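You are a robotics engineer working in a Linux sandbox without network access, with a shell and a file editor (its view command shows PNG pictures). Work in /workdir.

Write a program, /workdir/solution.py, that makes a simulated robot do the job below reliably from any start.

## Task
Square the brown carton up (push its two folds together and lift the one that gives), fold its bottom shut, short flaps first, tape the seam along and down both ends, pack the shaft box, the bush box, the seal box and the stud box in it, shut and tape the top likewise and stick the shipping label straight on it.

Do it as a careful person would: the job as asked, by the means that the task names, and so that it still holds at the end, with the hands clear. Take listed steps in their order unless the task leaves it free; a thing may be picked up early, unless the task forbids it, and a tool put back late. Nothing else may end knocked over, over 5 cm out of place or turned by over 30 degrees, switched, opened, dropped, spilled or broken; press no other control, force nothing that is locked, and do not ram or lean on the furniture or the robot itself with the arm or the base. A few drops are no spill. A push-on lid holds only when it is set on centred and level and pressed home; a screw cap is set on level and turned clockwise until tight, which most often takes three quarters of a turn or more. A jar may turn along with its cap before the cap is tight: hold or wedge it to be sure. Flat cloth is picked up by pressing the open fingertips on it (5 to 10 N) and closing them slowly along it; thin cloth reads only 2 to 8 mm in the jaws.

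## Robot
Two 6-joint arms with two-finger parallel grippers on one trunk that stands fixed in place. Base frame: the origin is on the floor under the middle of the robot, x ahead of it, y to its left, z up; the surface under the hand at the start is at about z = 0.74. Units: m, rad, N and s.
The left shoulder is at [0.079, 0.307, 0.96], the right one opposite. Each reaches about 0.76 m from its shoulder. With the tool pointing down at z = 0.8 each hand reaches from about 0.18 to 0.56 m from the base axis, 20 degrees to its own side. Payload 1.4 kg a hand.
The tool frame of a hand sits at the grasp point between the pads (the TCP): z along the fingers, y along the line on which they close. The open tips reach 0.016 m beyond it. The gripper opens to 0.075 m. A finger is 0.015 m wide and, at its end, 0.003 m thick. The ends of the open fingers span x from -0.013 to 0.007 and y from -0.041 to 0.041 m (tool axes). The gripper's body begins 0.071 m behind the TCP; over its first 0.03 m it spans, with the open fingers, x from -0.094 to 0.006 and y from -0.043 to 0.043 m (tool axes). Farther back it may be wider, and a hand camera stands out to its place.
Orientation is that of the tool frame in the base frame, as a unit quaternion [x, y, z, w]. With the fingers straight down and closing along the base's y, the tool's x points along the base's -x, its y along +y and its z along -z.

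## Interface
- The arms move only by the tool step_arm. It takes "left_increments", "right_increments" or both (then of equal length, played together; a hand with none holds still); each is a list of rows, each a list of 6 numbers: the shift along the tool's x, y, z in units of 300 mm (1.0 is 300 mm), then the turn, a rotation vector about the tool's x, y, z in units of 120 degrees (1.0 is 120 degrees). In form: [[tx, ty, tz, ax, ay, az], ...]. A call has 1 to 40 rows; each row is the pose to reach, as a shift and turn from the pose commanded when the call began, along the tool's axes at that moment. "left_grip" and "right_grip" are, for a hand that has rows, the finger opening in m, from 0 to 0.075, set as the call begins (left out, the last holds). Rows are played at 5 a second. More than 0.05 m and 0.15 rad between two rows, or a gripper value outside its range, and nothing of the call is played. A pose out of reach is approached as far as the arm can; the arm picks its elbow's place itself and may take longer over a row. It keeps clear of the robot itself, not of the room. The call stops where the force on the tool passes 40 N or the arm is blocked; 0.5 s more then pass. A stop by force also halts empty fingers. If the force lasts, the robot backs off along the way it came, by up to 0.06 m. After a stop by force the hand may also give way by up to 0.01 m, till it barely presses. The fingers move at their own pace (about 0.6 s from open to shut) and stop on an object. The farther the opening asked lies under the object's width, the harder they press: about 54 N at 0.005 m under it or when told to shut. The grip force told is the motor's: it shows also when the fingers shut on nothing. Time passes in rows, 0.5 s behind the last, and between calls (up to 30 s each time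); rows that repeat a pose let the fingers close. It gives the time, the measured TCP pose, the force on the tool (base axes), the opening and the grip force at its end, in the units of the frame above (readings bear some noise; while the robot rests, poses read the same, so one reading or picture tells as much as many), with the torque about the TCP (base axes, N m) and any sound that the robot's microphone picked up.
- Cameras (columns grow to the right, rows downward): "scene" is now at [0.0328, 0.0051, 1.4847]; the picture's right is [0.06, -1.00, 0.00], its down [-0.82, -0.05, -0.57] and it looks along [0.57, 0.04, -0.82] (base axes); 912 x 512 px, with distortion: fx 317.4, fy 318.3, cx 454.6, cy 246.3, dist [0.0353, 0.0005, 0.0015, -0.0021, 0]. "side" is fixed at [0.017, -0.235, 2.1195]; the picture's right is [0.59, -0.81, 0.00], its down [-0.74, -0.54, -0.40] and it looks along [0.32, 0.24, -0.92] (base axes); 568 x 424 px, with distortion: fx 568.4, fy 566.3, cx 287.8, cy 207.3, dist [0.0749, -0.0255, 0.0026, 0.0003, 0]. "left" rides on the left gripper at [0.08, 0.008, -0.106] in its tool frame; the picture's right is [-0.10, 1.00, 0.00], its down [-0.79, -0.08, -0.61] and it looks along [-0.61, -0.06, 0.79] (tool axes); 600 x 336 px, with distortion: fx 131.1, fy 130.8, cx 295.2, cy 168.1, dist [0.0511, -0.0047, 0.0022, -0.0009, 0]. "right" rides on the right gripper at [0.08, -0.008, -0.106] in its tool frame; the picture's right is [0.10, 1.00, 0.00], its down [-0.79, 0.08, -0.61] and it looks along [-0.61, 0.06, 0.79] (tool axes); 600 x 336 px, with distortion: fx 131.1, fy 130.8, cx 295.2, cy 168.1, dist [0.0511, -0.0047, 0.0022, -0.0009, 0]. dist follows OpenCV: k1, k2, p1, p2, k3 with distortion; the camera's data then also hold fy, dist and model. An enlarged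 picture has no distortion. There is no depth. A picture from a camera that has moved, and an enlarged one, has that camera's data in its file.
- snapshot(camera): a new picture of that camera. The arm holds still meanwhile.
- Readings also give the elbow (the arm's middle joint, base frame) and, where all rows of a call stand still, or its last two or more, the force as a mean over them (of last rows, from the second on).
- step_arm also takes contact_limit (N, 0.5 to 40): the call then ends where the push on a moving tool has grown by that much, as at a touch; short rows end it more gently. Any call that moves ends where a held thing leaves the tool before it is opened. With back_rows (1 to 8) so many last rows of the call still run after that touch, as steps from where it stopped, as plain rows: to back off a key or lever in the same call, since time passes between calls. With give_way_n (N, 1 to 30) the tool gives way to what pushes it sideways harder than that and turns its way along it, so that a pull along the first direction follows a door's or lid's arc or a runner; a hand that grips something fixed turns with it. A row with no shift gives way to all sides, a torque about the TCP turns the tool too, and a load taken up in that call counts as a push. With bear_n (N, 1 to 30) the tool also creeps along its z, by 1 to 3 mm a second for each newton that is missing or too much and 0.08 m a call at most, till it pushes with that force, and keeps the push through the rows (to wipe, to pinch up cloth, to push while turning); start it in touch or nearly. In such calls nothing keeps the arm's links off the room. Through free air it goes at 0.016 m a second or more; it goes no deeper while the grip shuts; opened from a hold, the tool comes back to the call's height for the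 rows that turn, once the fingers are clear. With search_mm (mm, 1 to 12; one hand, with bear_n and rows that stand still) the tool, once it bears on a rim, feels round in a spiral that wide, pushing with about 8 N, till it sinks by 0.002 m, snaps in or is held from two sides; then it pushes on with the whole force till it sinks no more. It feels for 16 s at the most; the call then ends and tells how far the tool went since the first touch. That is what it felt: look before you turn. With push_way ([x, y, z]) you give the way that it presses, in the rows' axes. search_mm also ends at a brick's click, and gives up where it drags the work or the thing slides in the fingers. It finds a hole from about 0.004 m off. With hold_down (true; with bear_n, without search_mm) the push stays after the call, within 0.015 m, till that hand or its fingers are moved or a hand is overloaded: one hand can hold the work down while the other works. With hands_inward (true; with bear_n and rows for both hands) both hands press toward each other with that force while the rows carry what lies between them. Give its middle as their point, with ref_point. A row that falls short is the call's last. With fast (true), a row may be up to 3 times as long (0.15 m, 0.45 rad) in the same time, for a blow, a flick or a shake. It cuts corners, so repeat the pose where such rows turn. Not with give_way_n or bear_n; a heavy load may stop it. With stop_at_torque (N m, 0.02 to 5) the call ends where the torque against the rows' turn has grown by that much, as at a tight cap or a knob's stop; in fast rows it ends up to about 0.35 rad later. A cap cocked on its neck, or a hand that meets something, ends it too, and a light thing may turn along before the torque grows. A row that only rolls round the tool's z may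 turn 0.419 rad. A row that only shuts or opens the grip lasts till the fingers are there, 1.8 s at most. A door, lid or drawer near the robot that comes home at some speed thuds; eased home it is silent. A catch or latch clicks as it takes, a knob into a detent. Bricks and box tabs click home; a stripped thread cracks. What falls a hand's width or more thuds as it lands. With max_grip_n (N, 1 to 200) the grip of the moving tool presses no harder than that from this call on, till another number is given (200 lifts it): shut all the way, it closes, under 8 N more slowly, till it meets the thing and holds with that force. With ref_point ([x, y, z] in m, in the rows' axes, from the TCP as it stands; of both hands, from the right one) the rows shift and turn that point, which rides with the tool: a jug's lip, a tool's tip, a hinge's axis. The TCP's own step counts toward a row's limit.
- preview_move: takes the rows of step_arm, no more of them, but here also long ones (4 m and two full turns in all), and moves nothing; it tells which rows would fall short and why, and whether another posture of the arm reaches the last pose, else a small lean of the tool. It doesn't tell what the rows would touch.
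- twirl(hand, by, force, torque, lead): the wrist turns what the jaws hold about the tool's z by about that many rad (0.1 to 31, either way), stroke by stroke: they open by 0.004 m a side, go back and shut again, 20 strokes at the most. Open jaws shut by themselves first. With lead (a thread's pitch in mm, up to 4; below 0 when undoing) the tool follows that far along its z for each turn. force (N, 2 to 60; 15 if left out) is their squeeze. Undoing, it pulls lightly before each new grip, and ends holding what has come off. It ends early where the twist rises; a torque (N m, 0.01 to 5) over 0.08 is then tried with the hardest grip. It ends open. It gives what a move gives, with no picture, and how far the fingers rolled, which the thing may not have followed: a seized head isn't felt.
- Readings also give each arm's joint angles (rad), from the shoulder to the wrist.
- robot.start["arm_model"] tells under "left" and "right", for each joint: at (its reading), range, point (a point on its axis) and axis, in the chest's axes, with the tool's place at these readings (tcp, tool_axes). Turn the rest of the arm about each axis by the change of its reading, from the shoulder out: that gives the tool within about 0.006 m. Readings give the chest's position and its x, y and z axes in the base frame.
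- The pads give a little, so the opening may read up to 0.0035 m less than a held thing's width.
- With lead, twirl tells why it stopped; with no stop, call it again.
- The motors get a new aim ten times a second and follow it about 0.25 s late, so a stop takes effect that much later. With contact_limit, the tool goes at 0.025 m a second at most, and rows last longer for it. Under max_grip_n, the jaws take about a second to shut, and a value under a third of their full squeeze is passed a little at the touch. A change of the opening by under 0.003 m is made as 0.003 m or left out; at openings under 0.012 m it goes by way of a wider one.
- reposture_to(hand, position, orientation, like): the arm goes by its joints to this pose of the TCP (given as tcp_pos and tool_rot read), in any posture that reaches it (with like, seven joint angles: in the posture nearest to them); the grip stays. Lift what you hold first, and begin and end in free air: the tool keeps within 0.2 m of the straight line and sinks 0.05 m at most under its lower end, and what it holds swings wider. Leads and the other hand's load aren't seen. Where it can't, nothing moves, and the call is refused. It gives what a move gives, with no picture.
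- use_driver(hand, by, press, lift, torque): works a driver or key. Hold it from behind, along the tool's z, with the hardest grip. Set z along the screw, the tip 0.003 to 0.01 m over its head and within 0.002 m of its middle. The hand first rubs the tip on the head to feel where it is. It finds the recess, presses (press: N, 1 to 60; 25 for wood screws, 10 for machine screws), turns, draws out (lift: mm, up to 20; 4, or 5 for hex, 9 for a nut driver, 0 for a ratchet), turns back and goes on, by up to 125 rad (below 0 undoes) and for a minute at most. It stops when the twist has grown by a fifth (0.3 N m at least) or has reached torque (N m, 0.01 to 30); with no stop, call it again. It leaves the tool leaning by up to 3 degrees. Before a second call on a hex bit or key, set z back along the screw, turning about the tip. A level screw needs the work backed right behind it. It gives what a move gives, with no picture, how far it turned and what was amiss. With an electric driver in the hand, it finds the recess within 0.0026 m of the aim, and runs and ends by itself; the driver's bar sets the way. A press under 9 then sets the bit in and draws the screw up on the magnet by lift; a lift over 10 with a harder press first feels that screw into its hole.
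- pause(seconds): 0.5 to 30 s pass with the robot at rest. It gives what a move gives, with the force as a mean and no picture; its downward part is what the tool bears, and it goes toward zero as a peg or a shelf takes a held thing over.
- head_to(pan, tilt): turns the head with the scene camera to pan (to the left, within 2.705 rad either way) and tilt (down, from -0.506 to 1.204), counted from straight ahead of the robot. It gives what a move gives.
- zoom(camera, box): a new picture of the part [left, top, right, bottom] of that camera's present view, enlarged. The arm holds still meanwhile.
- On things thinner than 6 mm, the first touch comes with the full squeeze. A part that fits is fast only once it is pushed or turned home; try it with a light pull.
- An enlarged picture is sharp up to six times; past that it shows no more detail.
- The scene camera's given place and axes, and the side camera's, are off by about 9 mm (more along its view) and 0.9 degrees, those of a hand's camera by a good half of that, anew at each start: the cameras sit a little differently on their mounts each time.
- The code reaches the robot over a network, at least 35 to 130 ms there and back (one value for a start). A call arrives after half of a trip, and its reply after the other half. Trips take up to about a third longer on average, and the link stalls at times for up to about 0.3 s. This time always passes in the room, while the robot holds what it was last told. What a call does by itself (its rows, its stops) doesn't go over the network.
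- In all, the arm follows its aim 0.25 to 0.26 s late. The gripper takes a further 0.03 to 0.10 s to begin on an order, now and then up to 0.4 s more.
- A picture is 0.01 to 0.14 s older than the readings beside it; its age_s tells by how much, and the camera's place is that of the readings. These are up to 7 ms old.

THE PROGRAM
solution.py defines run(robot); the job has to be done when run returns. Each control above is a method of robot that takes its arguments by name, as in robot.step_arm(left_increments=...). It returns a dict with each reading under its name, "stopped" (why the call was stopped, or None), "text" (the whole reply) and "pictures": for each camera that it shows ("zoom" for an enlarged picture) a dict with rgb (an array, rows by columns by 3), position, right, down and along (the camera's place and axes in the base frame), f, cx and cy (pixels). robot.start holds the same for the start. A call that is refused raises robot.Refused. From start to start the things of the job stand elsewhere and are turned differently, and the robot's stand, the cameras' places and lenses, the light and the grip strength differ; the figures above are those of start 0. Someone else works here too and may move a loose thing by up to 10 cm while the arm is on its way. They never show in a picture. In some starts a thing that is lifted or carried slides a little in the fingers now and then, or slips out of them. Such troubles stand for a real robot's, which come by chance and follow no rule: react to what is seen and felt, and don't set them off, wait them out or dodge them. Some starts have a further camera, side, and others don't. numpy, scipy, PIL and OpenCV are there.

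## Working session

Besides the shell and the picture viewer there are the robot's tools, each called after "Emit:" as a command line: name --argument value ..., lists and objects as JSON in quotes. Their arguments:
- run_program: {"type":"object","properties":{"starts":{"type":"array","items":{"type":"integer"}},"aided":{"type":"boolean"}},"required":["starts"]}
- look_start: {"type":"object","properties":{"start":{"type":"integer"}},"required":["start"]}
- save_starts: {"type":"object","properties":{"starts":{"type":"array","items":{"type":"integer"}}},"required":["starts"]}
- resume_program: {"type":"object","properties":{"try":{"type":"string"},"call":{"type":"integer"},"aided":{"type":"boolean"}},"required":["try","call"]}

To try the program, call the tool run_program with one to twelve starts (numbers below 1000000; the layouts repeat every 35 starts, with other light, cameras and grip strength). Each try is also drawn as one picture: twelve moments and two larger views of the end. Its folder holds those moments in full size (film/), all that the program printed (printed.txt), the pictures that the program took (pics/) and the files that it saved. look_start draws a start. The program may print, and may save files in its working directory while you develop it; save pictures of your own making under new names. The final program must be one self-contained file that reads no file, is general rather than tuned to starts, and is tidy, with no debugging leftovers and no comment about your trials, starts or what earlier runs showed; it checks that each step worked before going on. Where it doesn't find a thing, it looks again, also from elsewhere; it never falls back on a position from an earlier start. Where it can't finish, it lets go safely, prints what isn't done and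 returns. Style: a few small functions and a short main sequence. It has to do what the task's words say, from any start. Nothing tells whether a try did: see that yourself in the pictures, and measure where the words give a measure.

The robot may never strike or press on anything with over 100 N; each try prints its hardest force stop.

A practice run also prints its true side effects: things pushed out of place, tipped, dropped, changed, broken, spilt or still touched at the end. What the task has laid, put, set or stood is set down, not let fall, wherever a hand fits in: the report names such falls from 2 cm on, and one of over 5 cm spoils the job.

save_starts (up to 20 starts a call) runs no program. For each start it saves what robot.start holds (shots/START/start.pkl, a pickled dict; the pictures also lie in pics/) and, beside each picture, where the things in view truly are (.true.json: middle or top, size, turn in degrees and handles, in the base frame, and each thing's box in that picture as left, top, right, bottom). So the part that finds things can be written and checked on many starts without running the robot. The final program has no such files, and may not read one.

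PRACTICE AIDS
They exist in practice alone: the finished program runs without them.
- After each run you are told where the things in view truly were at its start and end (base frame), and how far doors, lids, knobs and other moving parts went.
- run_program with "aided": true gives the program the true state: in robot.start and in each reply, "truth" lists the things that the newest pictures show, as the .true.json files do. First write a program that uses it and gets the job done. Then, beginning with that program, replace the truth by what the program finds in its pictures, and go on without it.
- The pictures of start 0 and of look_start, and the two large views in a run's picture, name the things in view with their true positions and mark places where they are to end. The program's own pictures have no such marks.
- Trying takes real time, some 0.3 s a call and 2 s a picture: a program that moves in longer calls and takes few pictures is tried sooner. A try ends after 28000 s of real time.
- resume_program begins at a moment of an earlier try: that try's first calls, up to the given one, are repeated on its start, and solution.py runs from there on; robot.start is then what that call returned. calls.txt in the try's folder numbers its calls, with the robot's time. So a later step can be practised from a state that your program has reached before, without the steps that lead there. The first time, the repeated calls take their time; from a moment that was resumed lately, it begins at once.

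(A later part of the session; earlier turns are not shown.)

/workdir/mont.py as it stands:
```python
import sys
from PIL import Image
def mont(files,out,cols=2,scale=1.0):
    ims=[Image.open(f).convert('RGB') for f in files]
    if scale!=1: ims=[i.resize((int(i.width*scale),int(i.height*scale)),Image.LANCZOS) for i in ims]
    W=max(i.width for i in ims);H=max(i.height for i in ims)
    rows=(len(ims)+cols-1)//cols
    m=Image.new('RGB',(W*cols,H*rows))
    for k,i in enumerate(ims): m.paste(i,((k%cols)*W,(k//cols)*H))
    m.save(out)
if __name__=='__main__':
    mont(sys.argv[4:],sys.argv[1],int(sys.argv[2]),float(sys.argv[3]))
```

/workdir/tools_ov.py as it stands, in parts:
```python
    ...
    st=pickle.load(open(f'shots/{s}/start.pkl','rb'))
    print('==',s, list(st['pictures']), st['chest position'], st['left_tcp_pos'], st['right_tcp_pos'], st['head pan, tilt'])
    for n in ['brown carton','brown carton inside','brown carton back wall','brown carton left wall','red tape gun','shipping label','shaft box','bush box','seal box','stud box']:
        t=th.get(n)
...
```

View /workdir/v/a.png

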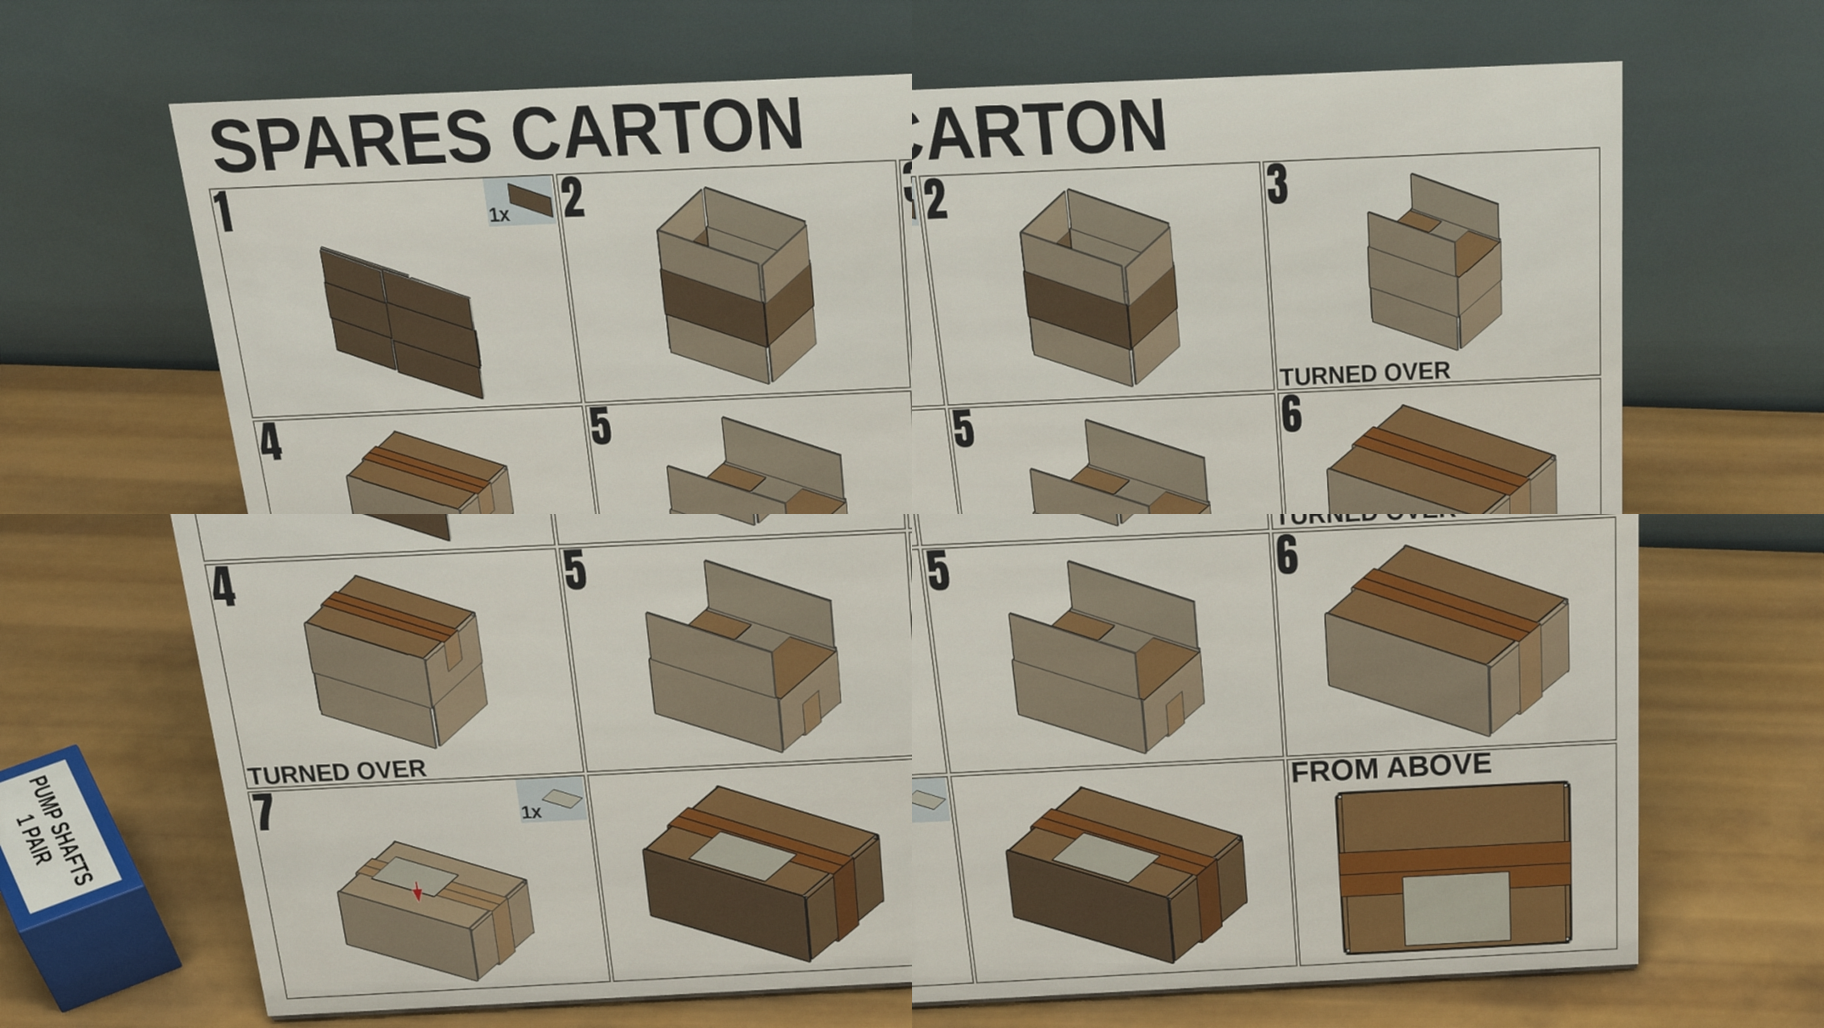

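View /workdir/v/b.png

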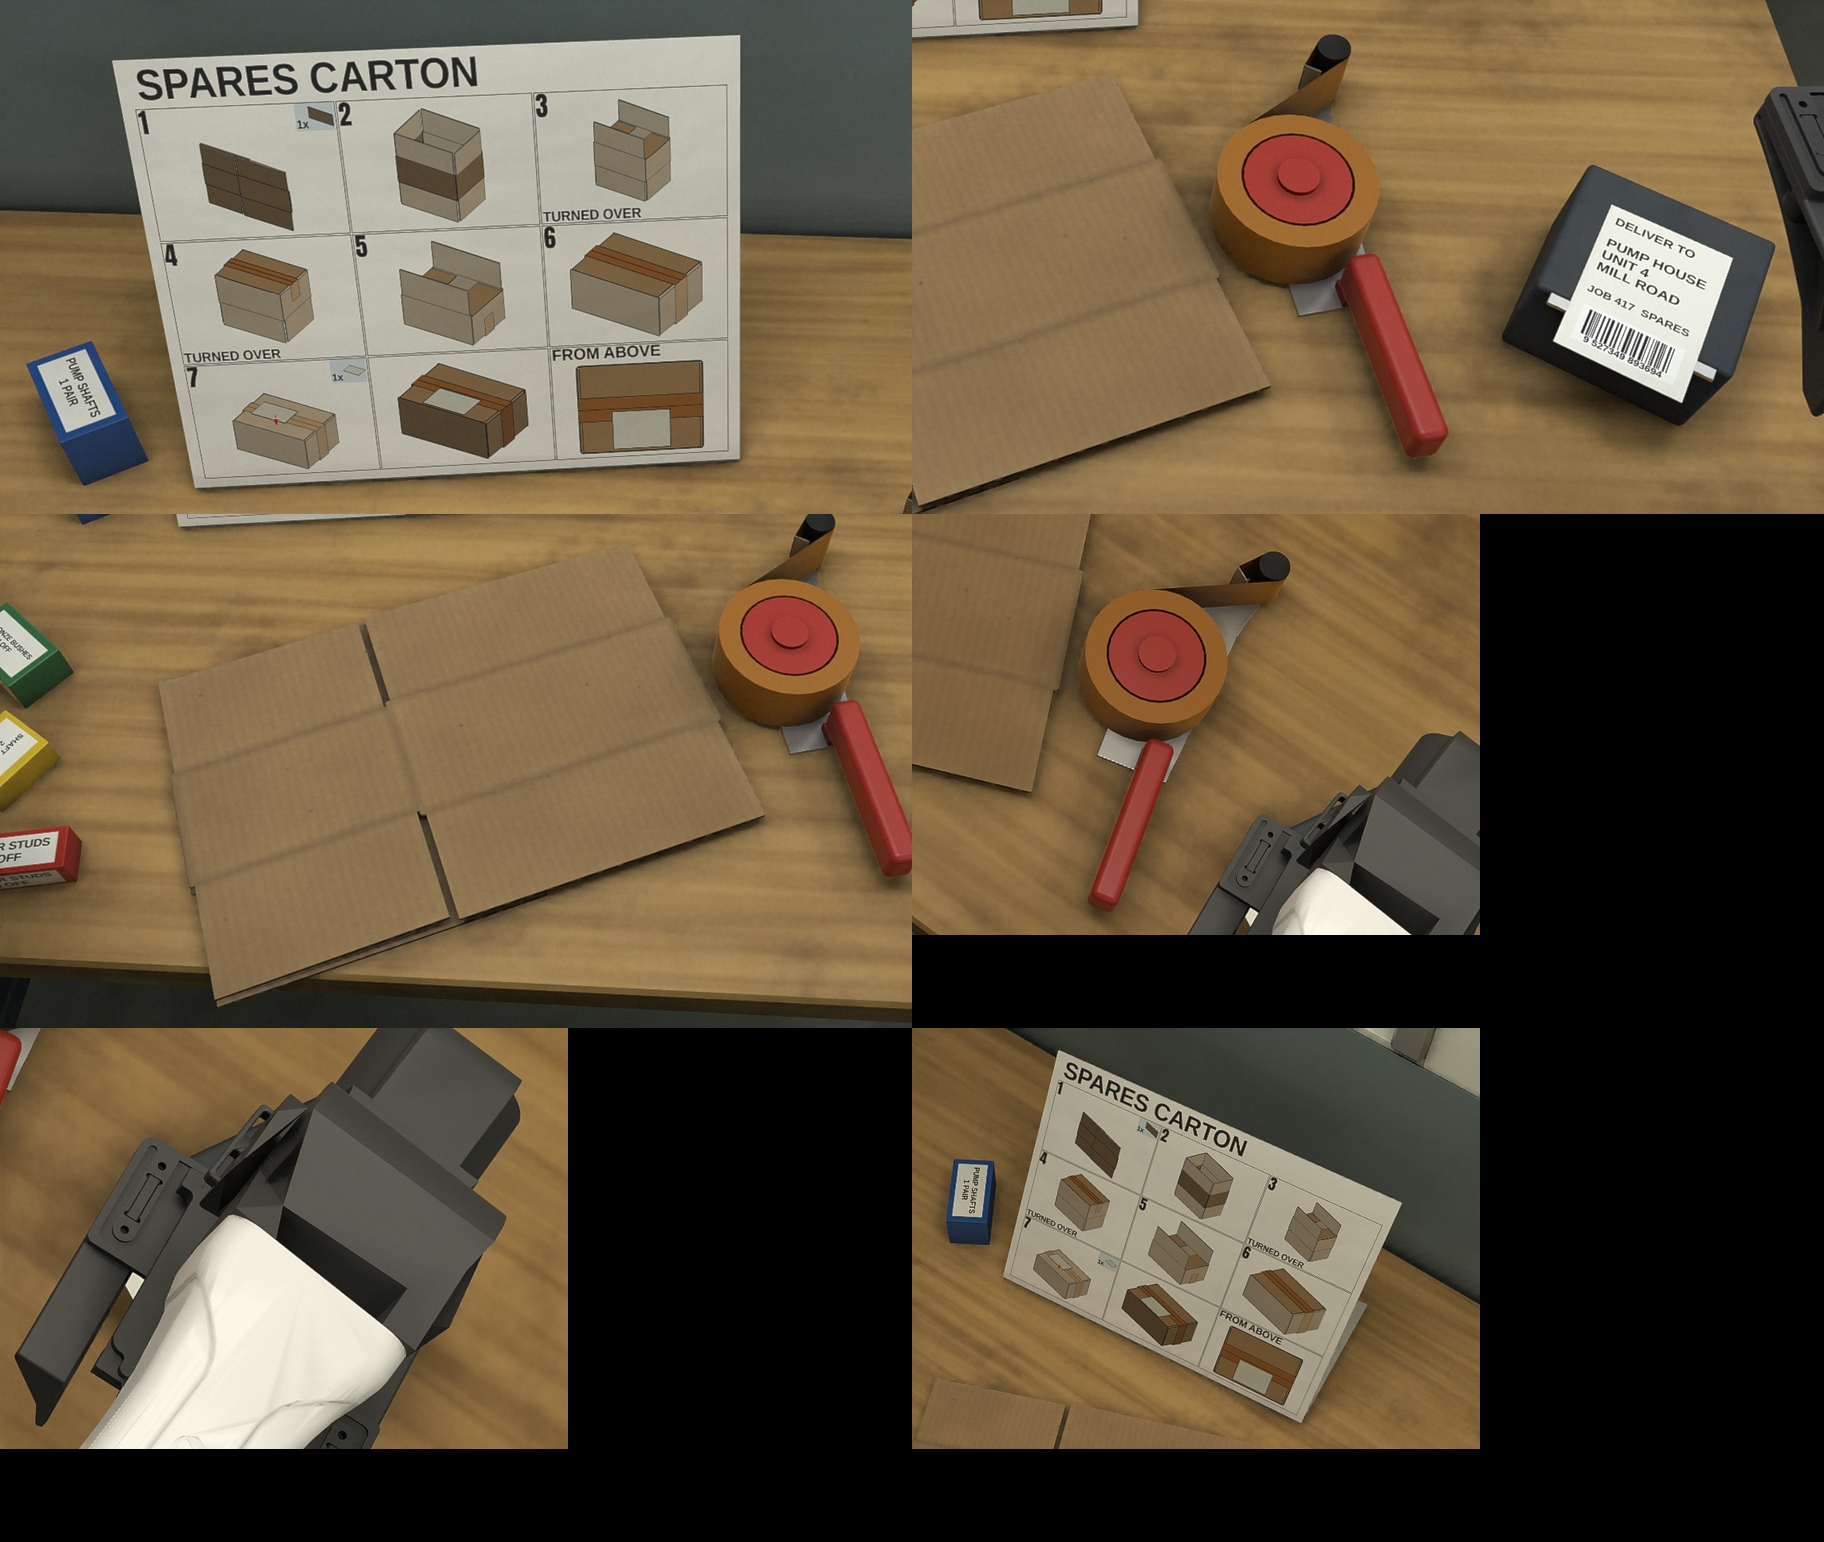

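```bash
mkdir -p /workdir/dev; cd /workdir/dev; cat > kin.py <<'E'
import numpy as np
from scipy.spatial.transform import Rotation as Rot

X, Y, Z = np.eye(3)
LOW = np.array([-2.583, -1.536, 0.035, -1.536, -1.536, -2.059])
HIGH = np.array([3.019, 2.059, 3.054, 1.536, 1.536, 2.059])
UPPER, FORE, FORE_BEND, WRIST, HAND = 0.264, 0.2522, 0.2402, 0.0739, np.array([0.044, 0, 0.1664])

def turn(axis, deg):
    return Rot.from_rotvec(np.radians(deg) * np.asarray(axis, float) / np.linalg.norm(axis)).as_matrix()

def pose(p=(0, 0, 0), R=None):
    T = np.eye(4); T[:3, 3] = p
    if R is not None: T[:3, :3] = R
    return T

def unit(v):
    v = np.asarray(v, float); return v / np.linalg.norm(v)

def axes(z, x):
    z = unit(z); x = unit(np.asarray(x, float) - np.dot(x, z) * z)
    return np.column_stack([x, np.cross(z, x), z])

def ik(side, T):
    """yaw (ccw), shoulder, elbow, wrist pitch, wrist yaw, roll; None if too far."""
    R = T[:3, :3]
    p = T[:3, 3] - R @ HAND - [0.06, 0.3 if side == 'left' else -0.3, 0.96]
    yaw = np.arctan2(p[1], p[0])
    L = turn(Z, -np.degrees(yaw)) @ R
    z = L[:, 2]
    swing = np.arcsin(np.clip(z[1], -1, 1))
    pitch = np.arctan2(z[0], z[2])
    if pitch < -0.5: pitch += 2 * np.pi
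    r, h = np.hypot(p[0], p[1]) - 0.02 - WRIST * np.sin(pitch), p[2] - WRIST * np.cos(pitch)
    c = (r * r + h * h - UPPER ** 2 - FORE ** 2) / (2 * UPPER * FORE)
    if abs(c) > 1: return None
    bend = np.arccos(c)
    sh = np.arctan2(r, h) - np.arctan2(FORE * np.sin(bend), UPPER + FORE * c)
    el = bend + FORE_BEND
    x0 = np.array([np.cos(pitch), 0, -np.sin(pitch)])
    roll = np.arctan2(np.cross(x0, L[:, 0]) @ z, x0 @ L[:, 0])
    return np.array([yaw, sh, el, pitch - sh - el, swing, roll])

def margin(side, T):
    q = ik(side, T)
    if q is None: return -1.0
    return min((q - LOW)[1:].min(), (HIGH - q)[1:].min(), q[2] - FORE_BEND - 0.2, 1.9 - abs(q[0]))

def links(side, q):
    yaw, sh, el, wp, sw, roll = q
    Rz = turn(Z, np.degrees(yaw)); o = np.array([0.06, 0.3 if side == 'left' else -0.3, 0.96])
    d = lambda a: Rz @ np.array([np.sin(a), 0, np.cos(a)])
    s = o + 0.02 * Rz[:, 0]; e = s + UPPER * d(sh); w = e + FORE * d(sh + el - FORE_BEND); p5 = w + WRIST * d(sh + el + wp)
    R = Rz @ turn(Y, np.degrees(sh + el + wp)) @ turn(X, -np.degrees(sw)) @ turn(Z, np.degrees(roll))
    return s, e, w, p5, pose(p5 + R @ HAND, R)
E
python3 -c "
from kin import *
import pickle
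np.set_printoptions(precision=3,suppress=True)
for s in (0,3,8):
  st=pickle.load(open(f'../shots/{s}/start.pkl','rb'))
  for h in ('left','right'):
    T=pose(st[h+'_tcp_pos'],Rot.from_quat(st[h+'_tool_rot']).as_matrix())
    q=ik(h,T);print(h,q,st[h+'_joint angles'],links(h,q)[-1][:3,3]-T[:3,3], links(h,q)[1], st[h+'_elbow'])
print(st['arm_model'])
"
cat > dv.py <<'E'
import numpy as np, pickle, json, os
from PIL import Image
from kin import *
np.set_printoptions(precision=4,suppress=True,linewidth=200)
DOWN=axes(-Z,-X)
def between(A,B,s):
    dv=Rot.from_matrix(A[:3,:3].T@B[:3,:3]).as_rotvec()
    return pose(A[:3,3]+s*(B[:3,3]-A[:3,3]),A[:3,:3]@Rot.from_rotvec(s*dv).as_matrix())
def gap(A,B):
    return np.linalg.norm(A[:3,3]-B[:3,3]), Rot.from_matrix(A[:3,:3].T@B[:3,:3]).magnitude()
class Rig:
    def __init__(s,robot,cmd=None):
        s.robot=robot; s.now={}; s.take(robot.start); s.cmd=cmd or {h:s.at(h) for h in ('left','right')}; s.n=0; s.log=[]
    def take(s,r):
        s.now.update(r); s.last=r; return r
    def at(s,h): return pose(s.now[h+'_tcp_pos'],Rot.from_quat(s.now[h+'_tool_rot']).as_matrix())
    def call(s,name,**k):
        s.n+=1; r=s.take(getattr(s.robot,name)(**k)); return r
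    def play(s,paths,grip=None,**opt):
        n=max(len(p) for p in paths.values())
        for i in range(0,n,40):
            k=dict(opt)
            for h,p in paths.items():
                p=(list(p)+[p[-1]]*n)[i:min(n,i+40)]; inv=np.linalg.inv(s.cmd[h]); rows=[]
                for T in p:
                    D=inv@T; rows.append([float(v) for v in np.r_[D[:3,3]/0.3,Rot.from_matrix(D[:3,:3]).as_rotvec()/np.radians(120)]])
                k[h+'_increments']=rows
                if grip and h in grip and i==0: k[h+'_grip']=grip[h]
            r=s.call('step_arm',**k)
            short=[v for a,v in r.items() if 'out of reach' in a]
            for h,p in paths.items(): s.cmd[h]=p[min(len(p),i+40)-1]
            if r['stopped'] or short:
                print('  STOP',s.n,r['stopped'],short)
                for h in paths: s.cmd[h]=s.at(h)
                return r
        return r
    def move(s,left=None,right=None,v=0.04,w=0.13,grip=None,hold=0,**opt):
        goals={h:(g if isinstance(g,list) else [g]) for h,g in (('left',left),('right',right)) if g is not None}
        paths={h:[] for h in goals}; cur={h:s.cmd[h] for h in goals}
        for j in range(max(len(g) for g in goals.values())):
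            nxt={h:g[min(j,len(g)-1)] for h,g in goals.items()}
            n=max(1,int(np.ceil(max(max(gap(cur[h],nxt[h])[0]/v,gap(cur[h],nxt[h])[1]/w) for h in goals))))
            for h in goals: paths[h]+=[between(cur[h],nxt[h],(i+1)/n) for i in range(n)]
            cur=nxt
        for h in goals: paths[h]+=[paths[h][-1]]*hold
        return s.play(paths,grip,**opt)
    def grip(s,h,o,**opt): return s.play({h:[s.cmd[h]]*3},{h:o},**opt)
    def jump(s,h,T,**k):
        r=s.call('reposture_to',hand=h,position=[float(v) for v in T[:3,3]],orientation=[float(v) for v in Rot.from_matrix(T[:3,:3]).as_quat()],**k); s.cmd[h]=T; return r
    def settle(s,h,T,n=2):
        for _ in range(n):
            A=s.at(h); C=s.cmd[h]
            s.move(**{h:pose(C[:3,3]+T[:3,3]-A[:3,3],T[:3,:3]@A[:3,:3].T@C[:3,:3])})
    def show(s,h,tag=''):
        A=s.at(h);C=s.cmd[h]
        print(f"{tag} #{s.n} {h[0]} at {A[:3,3].round(3)} d_mm {((A-C)[:3,3]*1000).round(1)} d_deg {np.degrees(Rot.from_matrix(A[:3,:3]@C[:3,:3].T).as_rotvec()).round(1)} F {s.now[h+'_ft_force']} M {s.now[h+'_ft_torque']} o {s.now[h+'_opening']} g {s.now[h+'_gripper_force']}")
    def snap(s,cam,name=None):
        p=s.call('snapshot',camera=cam)['pictures'][cam]; s.cams=getattr(s,'cams',{}); s.cams[cam]=p
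        if name: Image.fromarray(p['rgb']).save(name+'.png')
        return p
    def zoom(s,cam,c,rad,name=None):
        p=getattr(s,'cams',{}).get(cam)
        if p is None or cam in ('left','right'): p=s.snap(cam)
        d=np.asarray(c)-p['position']; z=d@p['along']; u=p['cx']+p['f']*(d@p['right'])/z; v=p['cy']+p['f']*(d@p['down'])/z; r=p['f']*rad/z
        H,W=p['rgb'].shape[:2]; a=W/H
        box=[int(max(0,u-r*a)),int(max(0,v-r)),int(min(W,u+r*a)),int(min(H,v+r))]
        q=s.call('zoom',camera=cam,box=box)['pictures']['zoom']
        if name:
            Image.fromarray(q['rgb']).save(name+'.png'); pickle.dump({**{k:v for k,v in q.items() if k!='rgb'},'L':s.at('left'),'R':s.at('right'),'truth':s.now.get('truth')},open(name+'.pkl','wb'))
        return q
    def truth(s):
        s.tr=getattr(s,'tr',{})
        s.tr.update({t['name'].replace('brown carton ','').replace('brown ',''):t for t in s.now.get('truth',[])}); return s.tr
E
cat > ../solution.py <<'E'
import sys; sys.path.insert(0,'/workdir/dev')
from dv import *
def run(robot):
    g=Rig(robot); t=g.truth(); gun=np.array(t['red tape gun']['centre'])
    g.move(right=pose([0.3,-0.35,0.98],DOWN)); g.show('right','park')
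    g.zoom('scene',gun+[0.11,0.03,0],0.05,'a0')
    g.zoom('scene',gun+[-0.03,0,0],0.05,'a1')
    g.zoom('side',gun+[0.11,0.03,0],0.05,'a2')
    g.zoom('side',gun+[-0.03,0,0],0.05,'a3')
    # left camera from the left of the gun
    for i,(p,yaw) in enumerate([([0.50,-0.03,0.86],-60),([0.40,-0.05,0.86],-80)]):
        T=pose(p,turn(Z,yaw)@turn(Y,-30)@DOWN); print(ik('left',T),margin('left',T))
        g.move(left=[pose([0.4,0.15,0.97],turn(Z,yaw)@DOWN),T]); g.show('left'); print(g.now['left_joint angles'])
        g.zoom('left',gun+[0.11,0.03,0],0.06,f'b{i}0'); g.zoom('left',gun+[-0.03,0,0],0.08,f'b{i}1')
    g.move(left=[pose([0.4,0.15,0.97],DOWN),pose([0.3,0.4,0.97],DOWN)])
    T=pose([0.55,-0.26,0.88],turn(Z,50)@turn(Y,-20)@DOWN); print(ik('right',T),margin('right',T))
    g.move(right=[pose([0.5,-0.3,0.97],T[:3,:3]),T]); g.show('right'); print(g.now['right_joint angles'])
    g.zoom('right',gun+[0.11,0.03,0],0.06,'c0'); g.zoom('right',gun+[-0.03,0,0],0.08,'c1')
    for i,R in enumerate([axes(Y+0.3*X,-Z), axes(Y+0.3*X,-X), axes(Y+0.3*X,X)]):
        T=pose([0.45,0.0,1.1],R); print(ik('right',T),margin('right',T))
        try: r=g.jump('right',T)
        except robot.Refused as e: print(e); continue
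        g.show('right','jump'); print(g.now['right_joint angles'],g.now['time'])
        g.zoom('scene',T[:3,3]-0.08*R[:,2],0.1,f'd{i}')
E
```

```text
left [0.383 0.028 1.712 1.401 0.002 0.379] [-0.384, 0.026, 0.0, 1.712, 1.4, 1.573, -0.38] [-0.  0.  0.] [0.085 0.31  1.224] [0.0851, 0.3102, 1.224]
right [ 0.899  0.557  1.172  1.406 -0.005  0.895] [0.899, 0.557, 0.0, 1.173, 1.405, 1.576, 0.895] [ 0.  0. -0.] [ 0.159 -0.175  1.184] [0.159, -0.1751, 1.184]
left [0.902 0.044 1.85  1.237 0.016 0.898] [-0.902, 0.044, 0.0, 1.85, 1.237, 1.585, -0.899] [-0.  0.  0.] [0.08  0.325 1.224] [0.079, 0.3248, 1.2239]
right [0.843 0.442 1.351 1.344 0.004 0.839] [0.843, 0.443, 0.0, 1.349, 1.346, 1.567, 0.84] [ 0.  0. -0.] [ 0.148 -0.201  1.199] [0.1491, -0.2011, 1.199]
left [-0.037 -0.067  1.738  1.469 -0.008 -0.037] [0.038, -0.066, 0.0, 1.737, 1.47, 1.566, 0.038] [0. 0. 0.] [0.062 0.3   1.223] [0.062, 0.3, 1.2229]
right [-0.216  0.119  1.776  1.25  -0.009 -0.212] [-0.216, 0.119, 0.0, 1.777, 1.25, 1.578, -0.215] [ 0. -0. -0.] [ 0.11  -0.311  1.222] [0.11, -0.311, 1.2219]
{'left': {'at': [0.03857, -0.0672, 0.0, 1.73678, 1.46957, 1.56469, 0.03857], 'range': [[-2.58309, 3.01942], [-1.53589, 2.05949], [0.0, 0.0], [0.03491, 3.05433], [-1.53589, 1.53589], [0.03491, 3.10669], [-2.05949, 2.05949]], 'point': [[0.06, 0.3, -0.0409], [0.08, 0.2992, 0.0], [0.08, 0.2992, 0.0], [0.0623, 0.2999, 0.2634], [0.3118, 0.2903, 0.2989], [0.3515, 0.2888, 0.225], [0.3121, 0.2901, 0.1896]], 'axis': [[0.0, 0.0, -1.0], [0.0385, 0.9993, 0.0], [0.0, 0.0, 0.0], [0.0385, 0.9993, 0.0], [0.0385, 0.9993, 0.0], [0.9993, -0.0385, 0.0025], [-0.0023, 0.0061, 1.0]], 'slides': [False, False, False, False, False, False, False], 'tcp': [0.2684, 0.2893, 0.0585], 'tool_axes': [[-1.0, -0.0001, -0.0023], [-0.0001, 1.0, -0.0061], [0.0023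, -0.0061, -1.0]]}, 'right': {'at': [-0.21712, 0.11938, 0.0, 1.77605, 1.25018, 1.57813, -0.21433], 'range': [[-2.58309, 3.01942], [-1.53589, 2.05949], [0.0, 0.0], [0.03491, 3.05433], [-1.53589, 1.53589], [0.03491, 3.10669], [-2.05949, 2.05949]], 'point': [[0.06, -0.3, -0.0409], [0.0795, -0.3043, 0.0], [0.0795, -0.3043, 0.0], [0.1102, -0.3111, 0.2621], [0.3557, -0.3652, 0.2409], [0.394, -0.3737, 0.1667], [0.3552, -0.3654, 0.1316]], 'axis': [[0.0, 0.0, 1.0], [0.2154, 0.9765, 0.0], [0.0, 0.0, 0.0], [0.2154, 0.9765, 0.0], [0.2154, 0.9765, 0.0], [-0.9765, 0.2154, 0.0039], [-0.0054, -0.0064, -1.0]], 'slides': [False, False, False, False, False, False, False], 'tcp': [0.3105, -0.3661, 0.0008], 'tool_axes': [[-1.0, 0.0027, 0.0054], [0.0027, 1.0, -0.0064], [-0.0054, -0.0064, -1.0]]}}
```

Emit:
run_program --starts '[0]' --aided true

```text
start 0: the program ran to its end; ended at 24 s after 29 calls; force stops 0; side effects: none; picture: runs/004_start0/film.png
truly, at the start (base frame, m): brown carton middle [0.417, 0.197, 0.742], turned -67.0 degrees; shaft box middle [0.715, 0.474, 0.765], turned -147.0 degrees; brown carton inside top [0.376, 0.18, 0.828], turned -67.0 degrees; bush box middle [0.51, 0.473, 0.757], turned -128.0 degrees; seal box middle [0.417, 0.452, 0.753], turned 148.0 degrees; stud box middle [0.338, 0.418, 0.754], turned -80.0 degrees; shipping label middle [0.44, -0.34, 0.815], turned -119.0 degrees; brown carton back bottom flap middle [0.396, 0.004, 0.752], turned to 0.0 degrees (shut 90.0, open 0.0); brown carton front bottom flap middle [0.33, 0.161, 0.742], turned to 0.0 degrees (shut 90.0, open 0.0); brown carton left bottom flap middle [0.32, 0.195, 0.749], turned to 0.0 degrees (shut 90.0, open 0.0); brown carton back wall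 middle [0.482, 0.04, 0.752], turned to 178.0 degrees (shut 90.0, open 0.0); brown carton left wall middle [0.403, 0.229, 0.749], turned to 2.0 degrees (shut 90.0, open 0.0); red tape gun middle [0.501, -0.158, 0.769], turned 14.0 degrees; brown carton left top flap middle [0.486, 0.264, 0.749], turned to 0.0 degrees (shut 90.0, open 0.0); brown carton back top flap middle [0.569, 0.076, 0.752], turned to 0.0 degrees (shut 90.0, open 0.0); brown carton front top flap middle [0.504, 0.233, 0.742], turned to 0.0 degrees (shut 90.0, open 0.0)
truly, at the end (base frame, m): shaft box middle [0.715, 0.474, 0.765], turned -147.0 degrees; brown carton inside top [0.376, 0.18, 0.828], turned -67.0 degrees; bush box middle [0.51, 0.473, 0.757], turned -128.0 degrees; seal box middle [0.417, 0.452, 0.753], turned 148.0 degrees; stud box middle [0.338, 0.418, 0.754], turned -80.0 degrees; shipping label middle [0.44, -0.34, 0.815], turned -119.0 degrees; brown carton left wall middle [0.403, 0.229, 0.749], turned to 2.0 degrees (shut 90.0, open 0.0); brown carton left bottom flap middle [0.32, 0.195, 0.749], turned to 0.0 degrees (shut 90.0, open 0.0); brown carton left top flap middle [0.486, 0.264, 0.749], turned to 0.0 degrees (shut 90.0, open 0.0); brown carton front bottom flap middle [0.33, 0.161, 0.742], turned to 0.0 degrees (shut 90.0, open 0.0); brown carton back wall middle [0.482, 0.04, 0.752], turned to 178.0 degrees (shut 90.0, open 0.0); brown carton back bottom flap middle [0.396, 0.004, 0.752], turned to 0.0 degrees (shut 90.0, open 0.0); brown carton front top flap middle [0.504, 0.233, 0.742], turned to 0.0 degrees (shut 90.0, open 0.0); red tape gun middle [0.501, -0.158, 0.769], turned 14.0 degrees; brown carton back top flap middle [0.569, 0.076, 0.752], turned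 to 0.0 degrees (shut 90.0, open 0.0); spares carton leaflet middle [0.78, 0.184, 0.873], turned -83.0 degrees
truly, parts that move: brown carton back bottom flap turns from 90 (shut) to 0 (open) degrees: 0 at the start, 0 to 0 on the way, 0 at the end; brown carton front bottom flap turns from 90 (shut) to 0 (open) degrees: 0 at the start, 0 to 0 on the way, 0 at the end; brown carton left bottom flap turns from 90 (shut) to 0 (open) degrees: 0 at the start, 0 to 0 on the way, 0 at the end; brown carton back wall turns from 90 (shut) to 0 (open) degrees: 178 at the start, 178 to 178 on the way, 178 at the end; brown carton left wall turns from 90 (shut) to 0 (open) degrees: 2 at the start, 2 to 2 on the way, 2 at the end; brown carton left top flap turns from 90 (shut) to 0 (open) degrees: 0 at the start, 0 to 0 on the way, 0 at the end; brown carton back top flap turns from 90 (shut) to 0 (open) degrees: 0 at the start, 0 to 0 on the way, 0 at the end; brown carton front top flap turns from 90 (shut) to 0 (open) degrees: 0 at the start, 0 to 0 on the way, 0 at the end
park #1 r at [ 0.3   -0.352  0.978] d_mm [ 0.1 -1.7 -1.6] d_deg [-0.7 -0.2  0. ] F [-5.5, 2.2, -3.1] M [-0.1, -0.05, -0.06] o 0.075 g 0.0
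[-0.6087  0.8881  1.0619  0.7099 -0.2139  0.3858] 0.6216754637376847
 #8 l at [ 0.501 -0.028  0.86 ] d_mm [0.9 1.5 0.2] d_deg [ 0.4  0.1 -0. ] F [-9.2, 7.0, -1.0] M [0.1, 0.0, 0.0] o 0.075 g 0.1
[0.607, 0.894, 0.0, 1.051, 0.723, 1.36, -0.393]
[-0.7437  0.6522  1.4671  0.5922 -0.3085  0.5846] 0.943830331342963
 #13 l at [ 0.4   -0.049  0.864] d_mm [0.4 0.8 4.1] d_deg [-0.  -0.2  0.1] F [0.1, 0.4, 1.8] M [0.1, 0.01, -0.04] o 0.075 g 0.0
[0.744, 0.644, 0.0, 1.464, 0.6, 1.267, -0.585]
[ 0.0584  0.811   1.0743  1.0115  0.2514 -0.7832] 0.5245296302380733
 #19 r at [ 0.547 -0.262  0.881] d_mm [-2.7 -2.   1.1] d_deg [ 0.1 -0.  -0.1] F [-9.1, -0.7, -1.3] M [0.04, 0.05, 0.09] o 0.075 g 0.1
[0.054, 0.796, 0.0, 1.096, 1.005, 1.316, -0.787]
[ 0.3899  0.137   1.9864 -0.5527  0.8894  0.    ] 0.6465623440068397
jump #24 r at [0.452 0.    1.1  ] d_mm [ 2.1  0.2 -0.5] d_deg [-0.  -0.1 -0.3] F [5.3, 2.3, 0.0] M [0.01, -0.1, -0.07] o 0.075 g 0.0
[0.391, 0.14, 0.0, 1.984, -0.555, 0.688, -0.003] 20.0
[ 0.3214  0.3251  1.938  -0.6923  0.9579  1.5708] 0.4882036732051034
jump #26 r at [ 0.449 -0.     1.1  ] d_mm [-1.3 -0.2 -0.5] d_deg [-0.1  0.1 -0.3] F [-3.1, -0.7, -0.3] M [-0.04, 0.02, -0.04] o 0.075 g 0.2
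[0.323, 0.318, 0.0, 1.948, -0.693, 0.62, 1.569] 21.6
[ 0.4723  0.0867  2.2338 -0.7497  0.8071 -1.5708] 0.4882036732051036
jump #28 r at [0.451 0.    1.097] d_mm [ 1.2  0.1 -2.9] d_deg [-0.3  0.4  0.3] F [2.5, 1.7, 0.8] M [0.0, 0.05, 0.03] o 0.075 g 0.0
[0.469, 0.094, 0.0, 2.231, -0.747, 0.756, -1.569] 23.8
```

```bash
cd /workdir/runs/004_start0; python3 ../../mont.py ../../v/a.png 3 0.9 a0.png a1.png a2.png a3.png b00.png b01.png b10.png b11.png c0.png c1.png;  python3 ../../mont.py ../../v/b.png 2 0.9 d0.png d1.png d2.png
```

```text
(no output)
```

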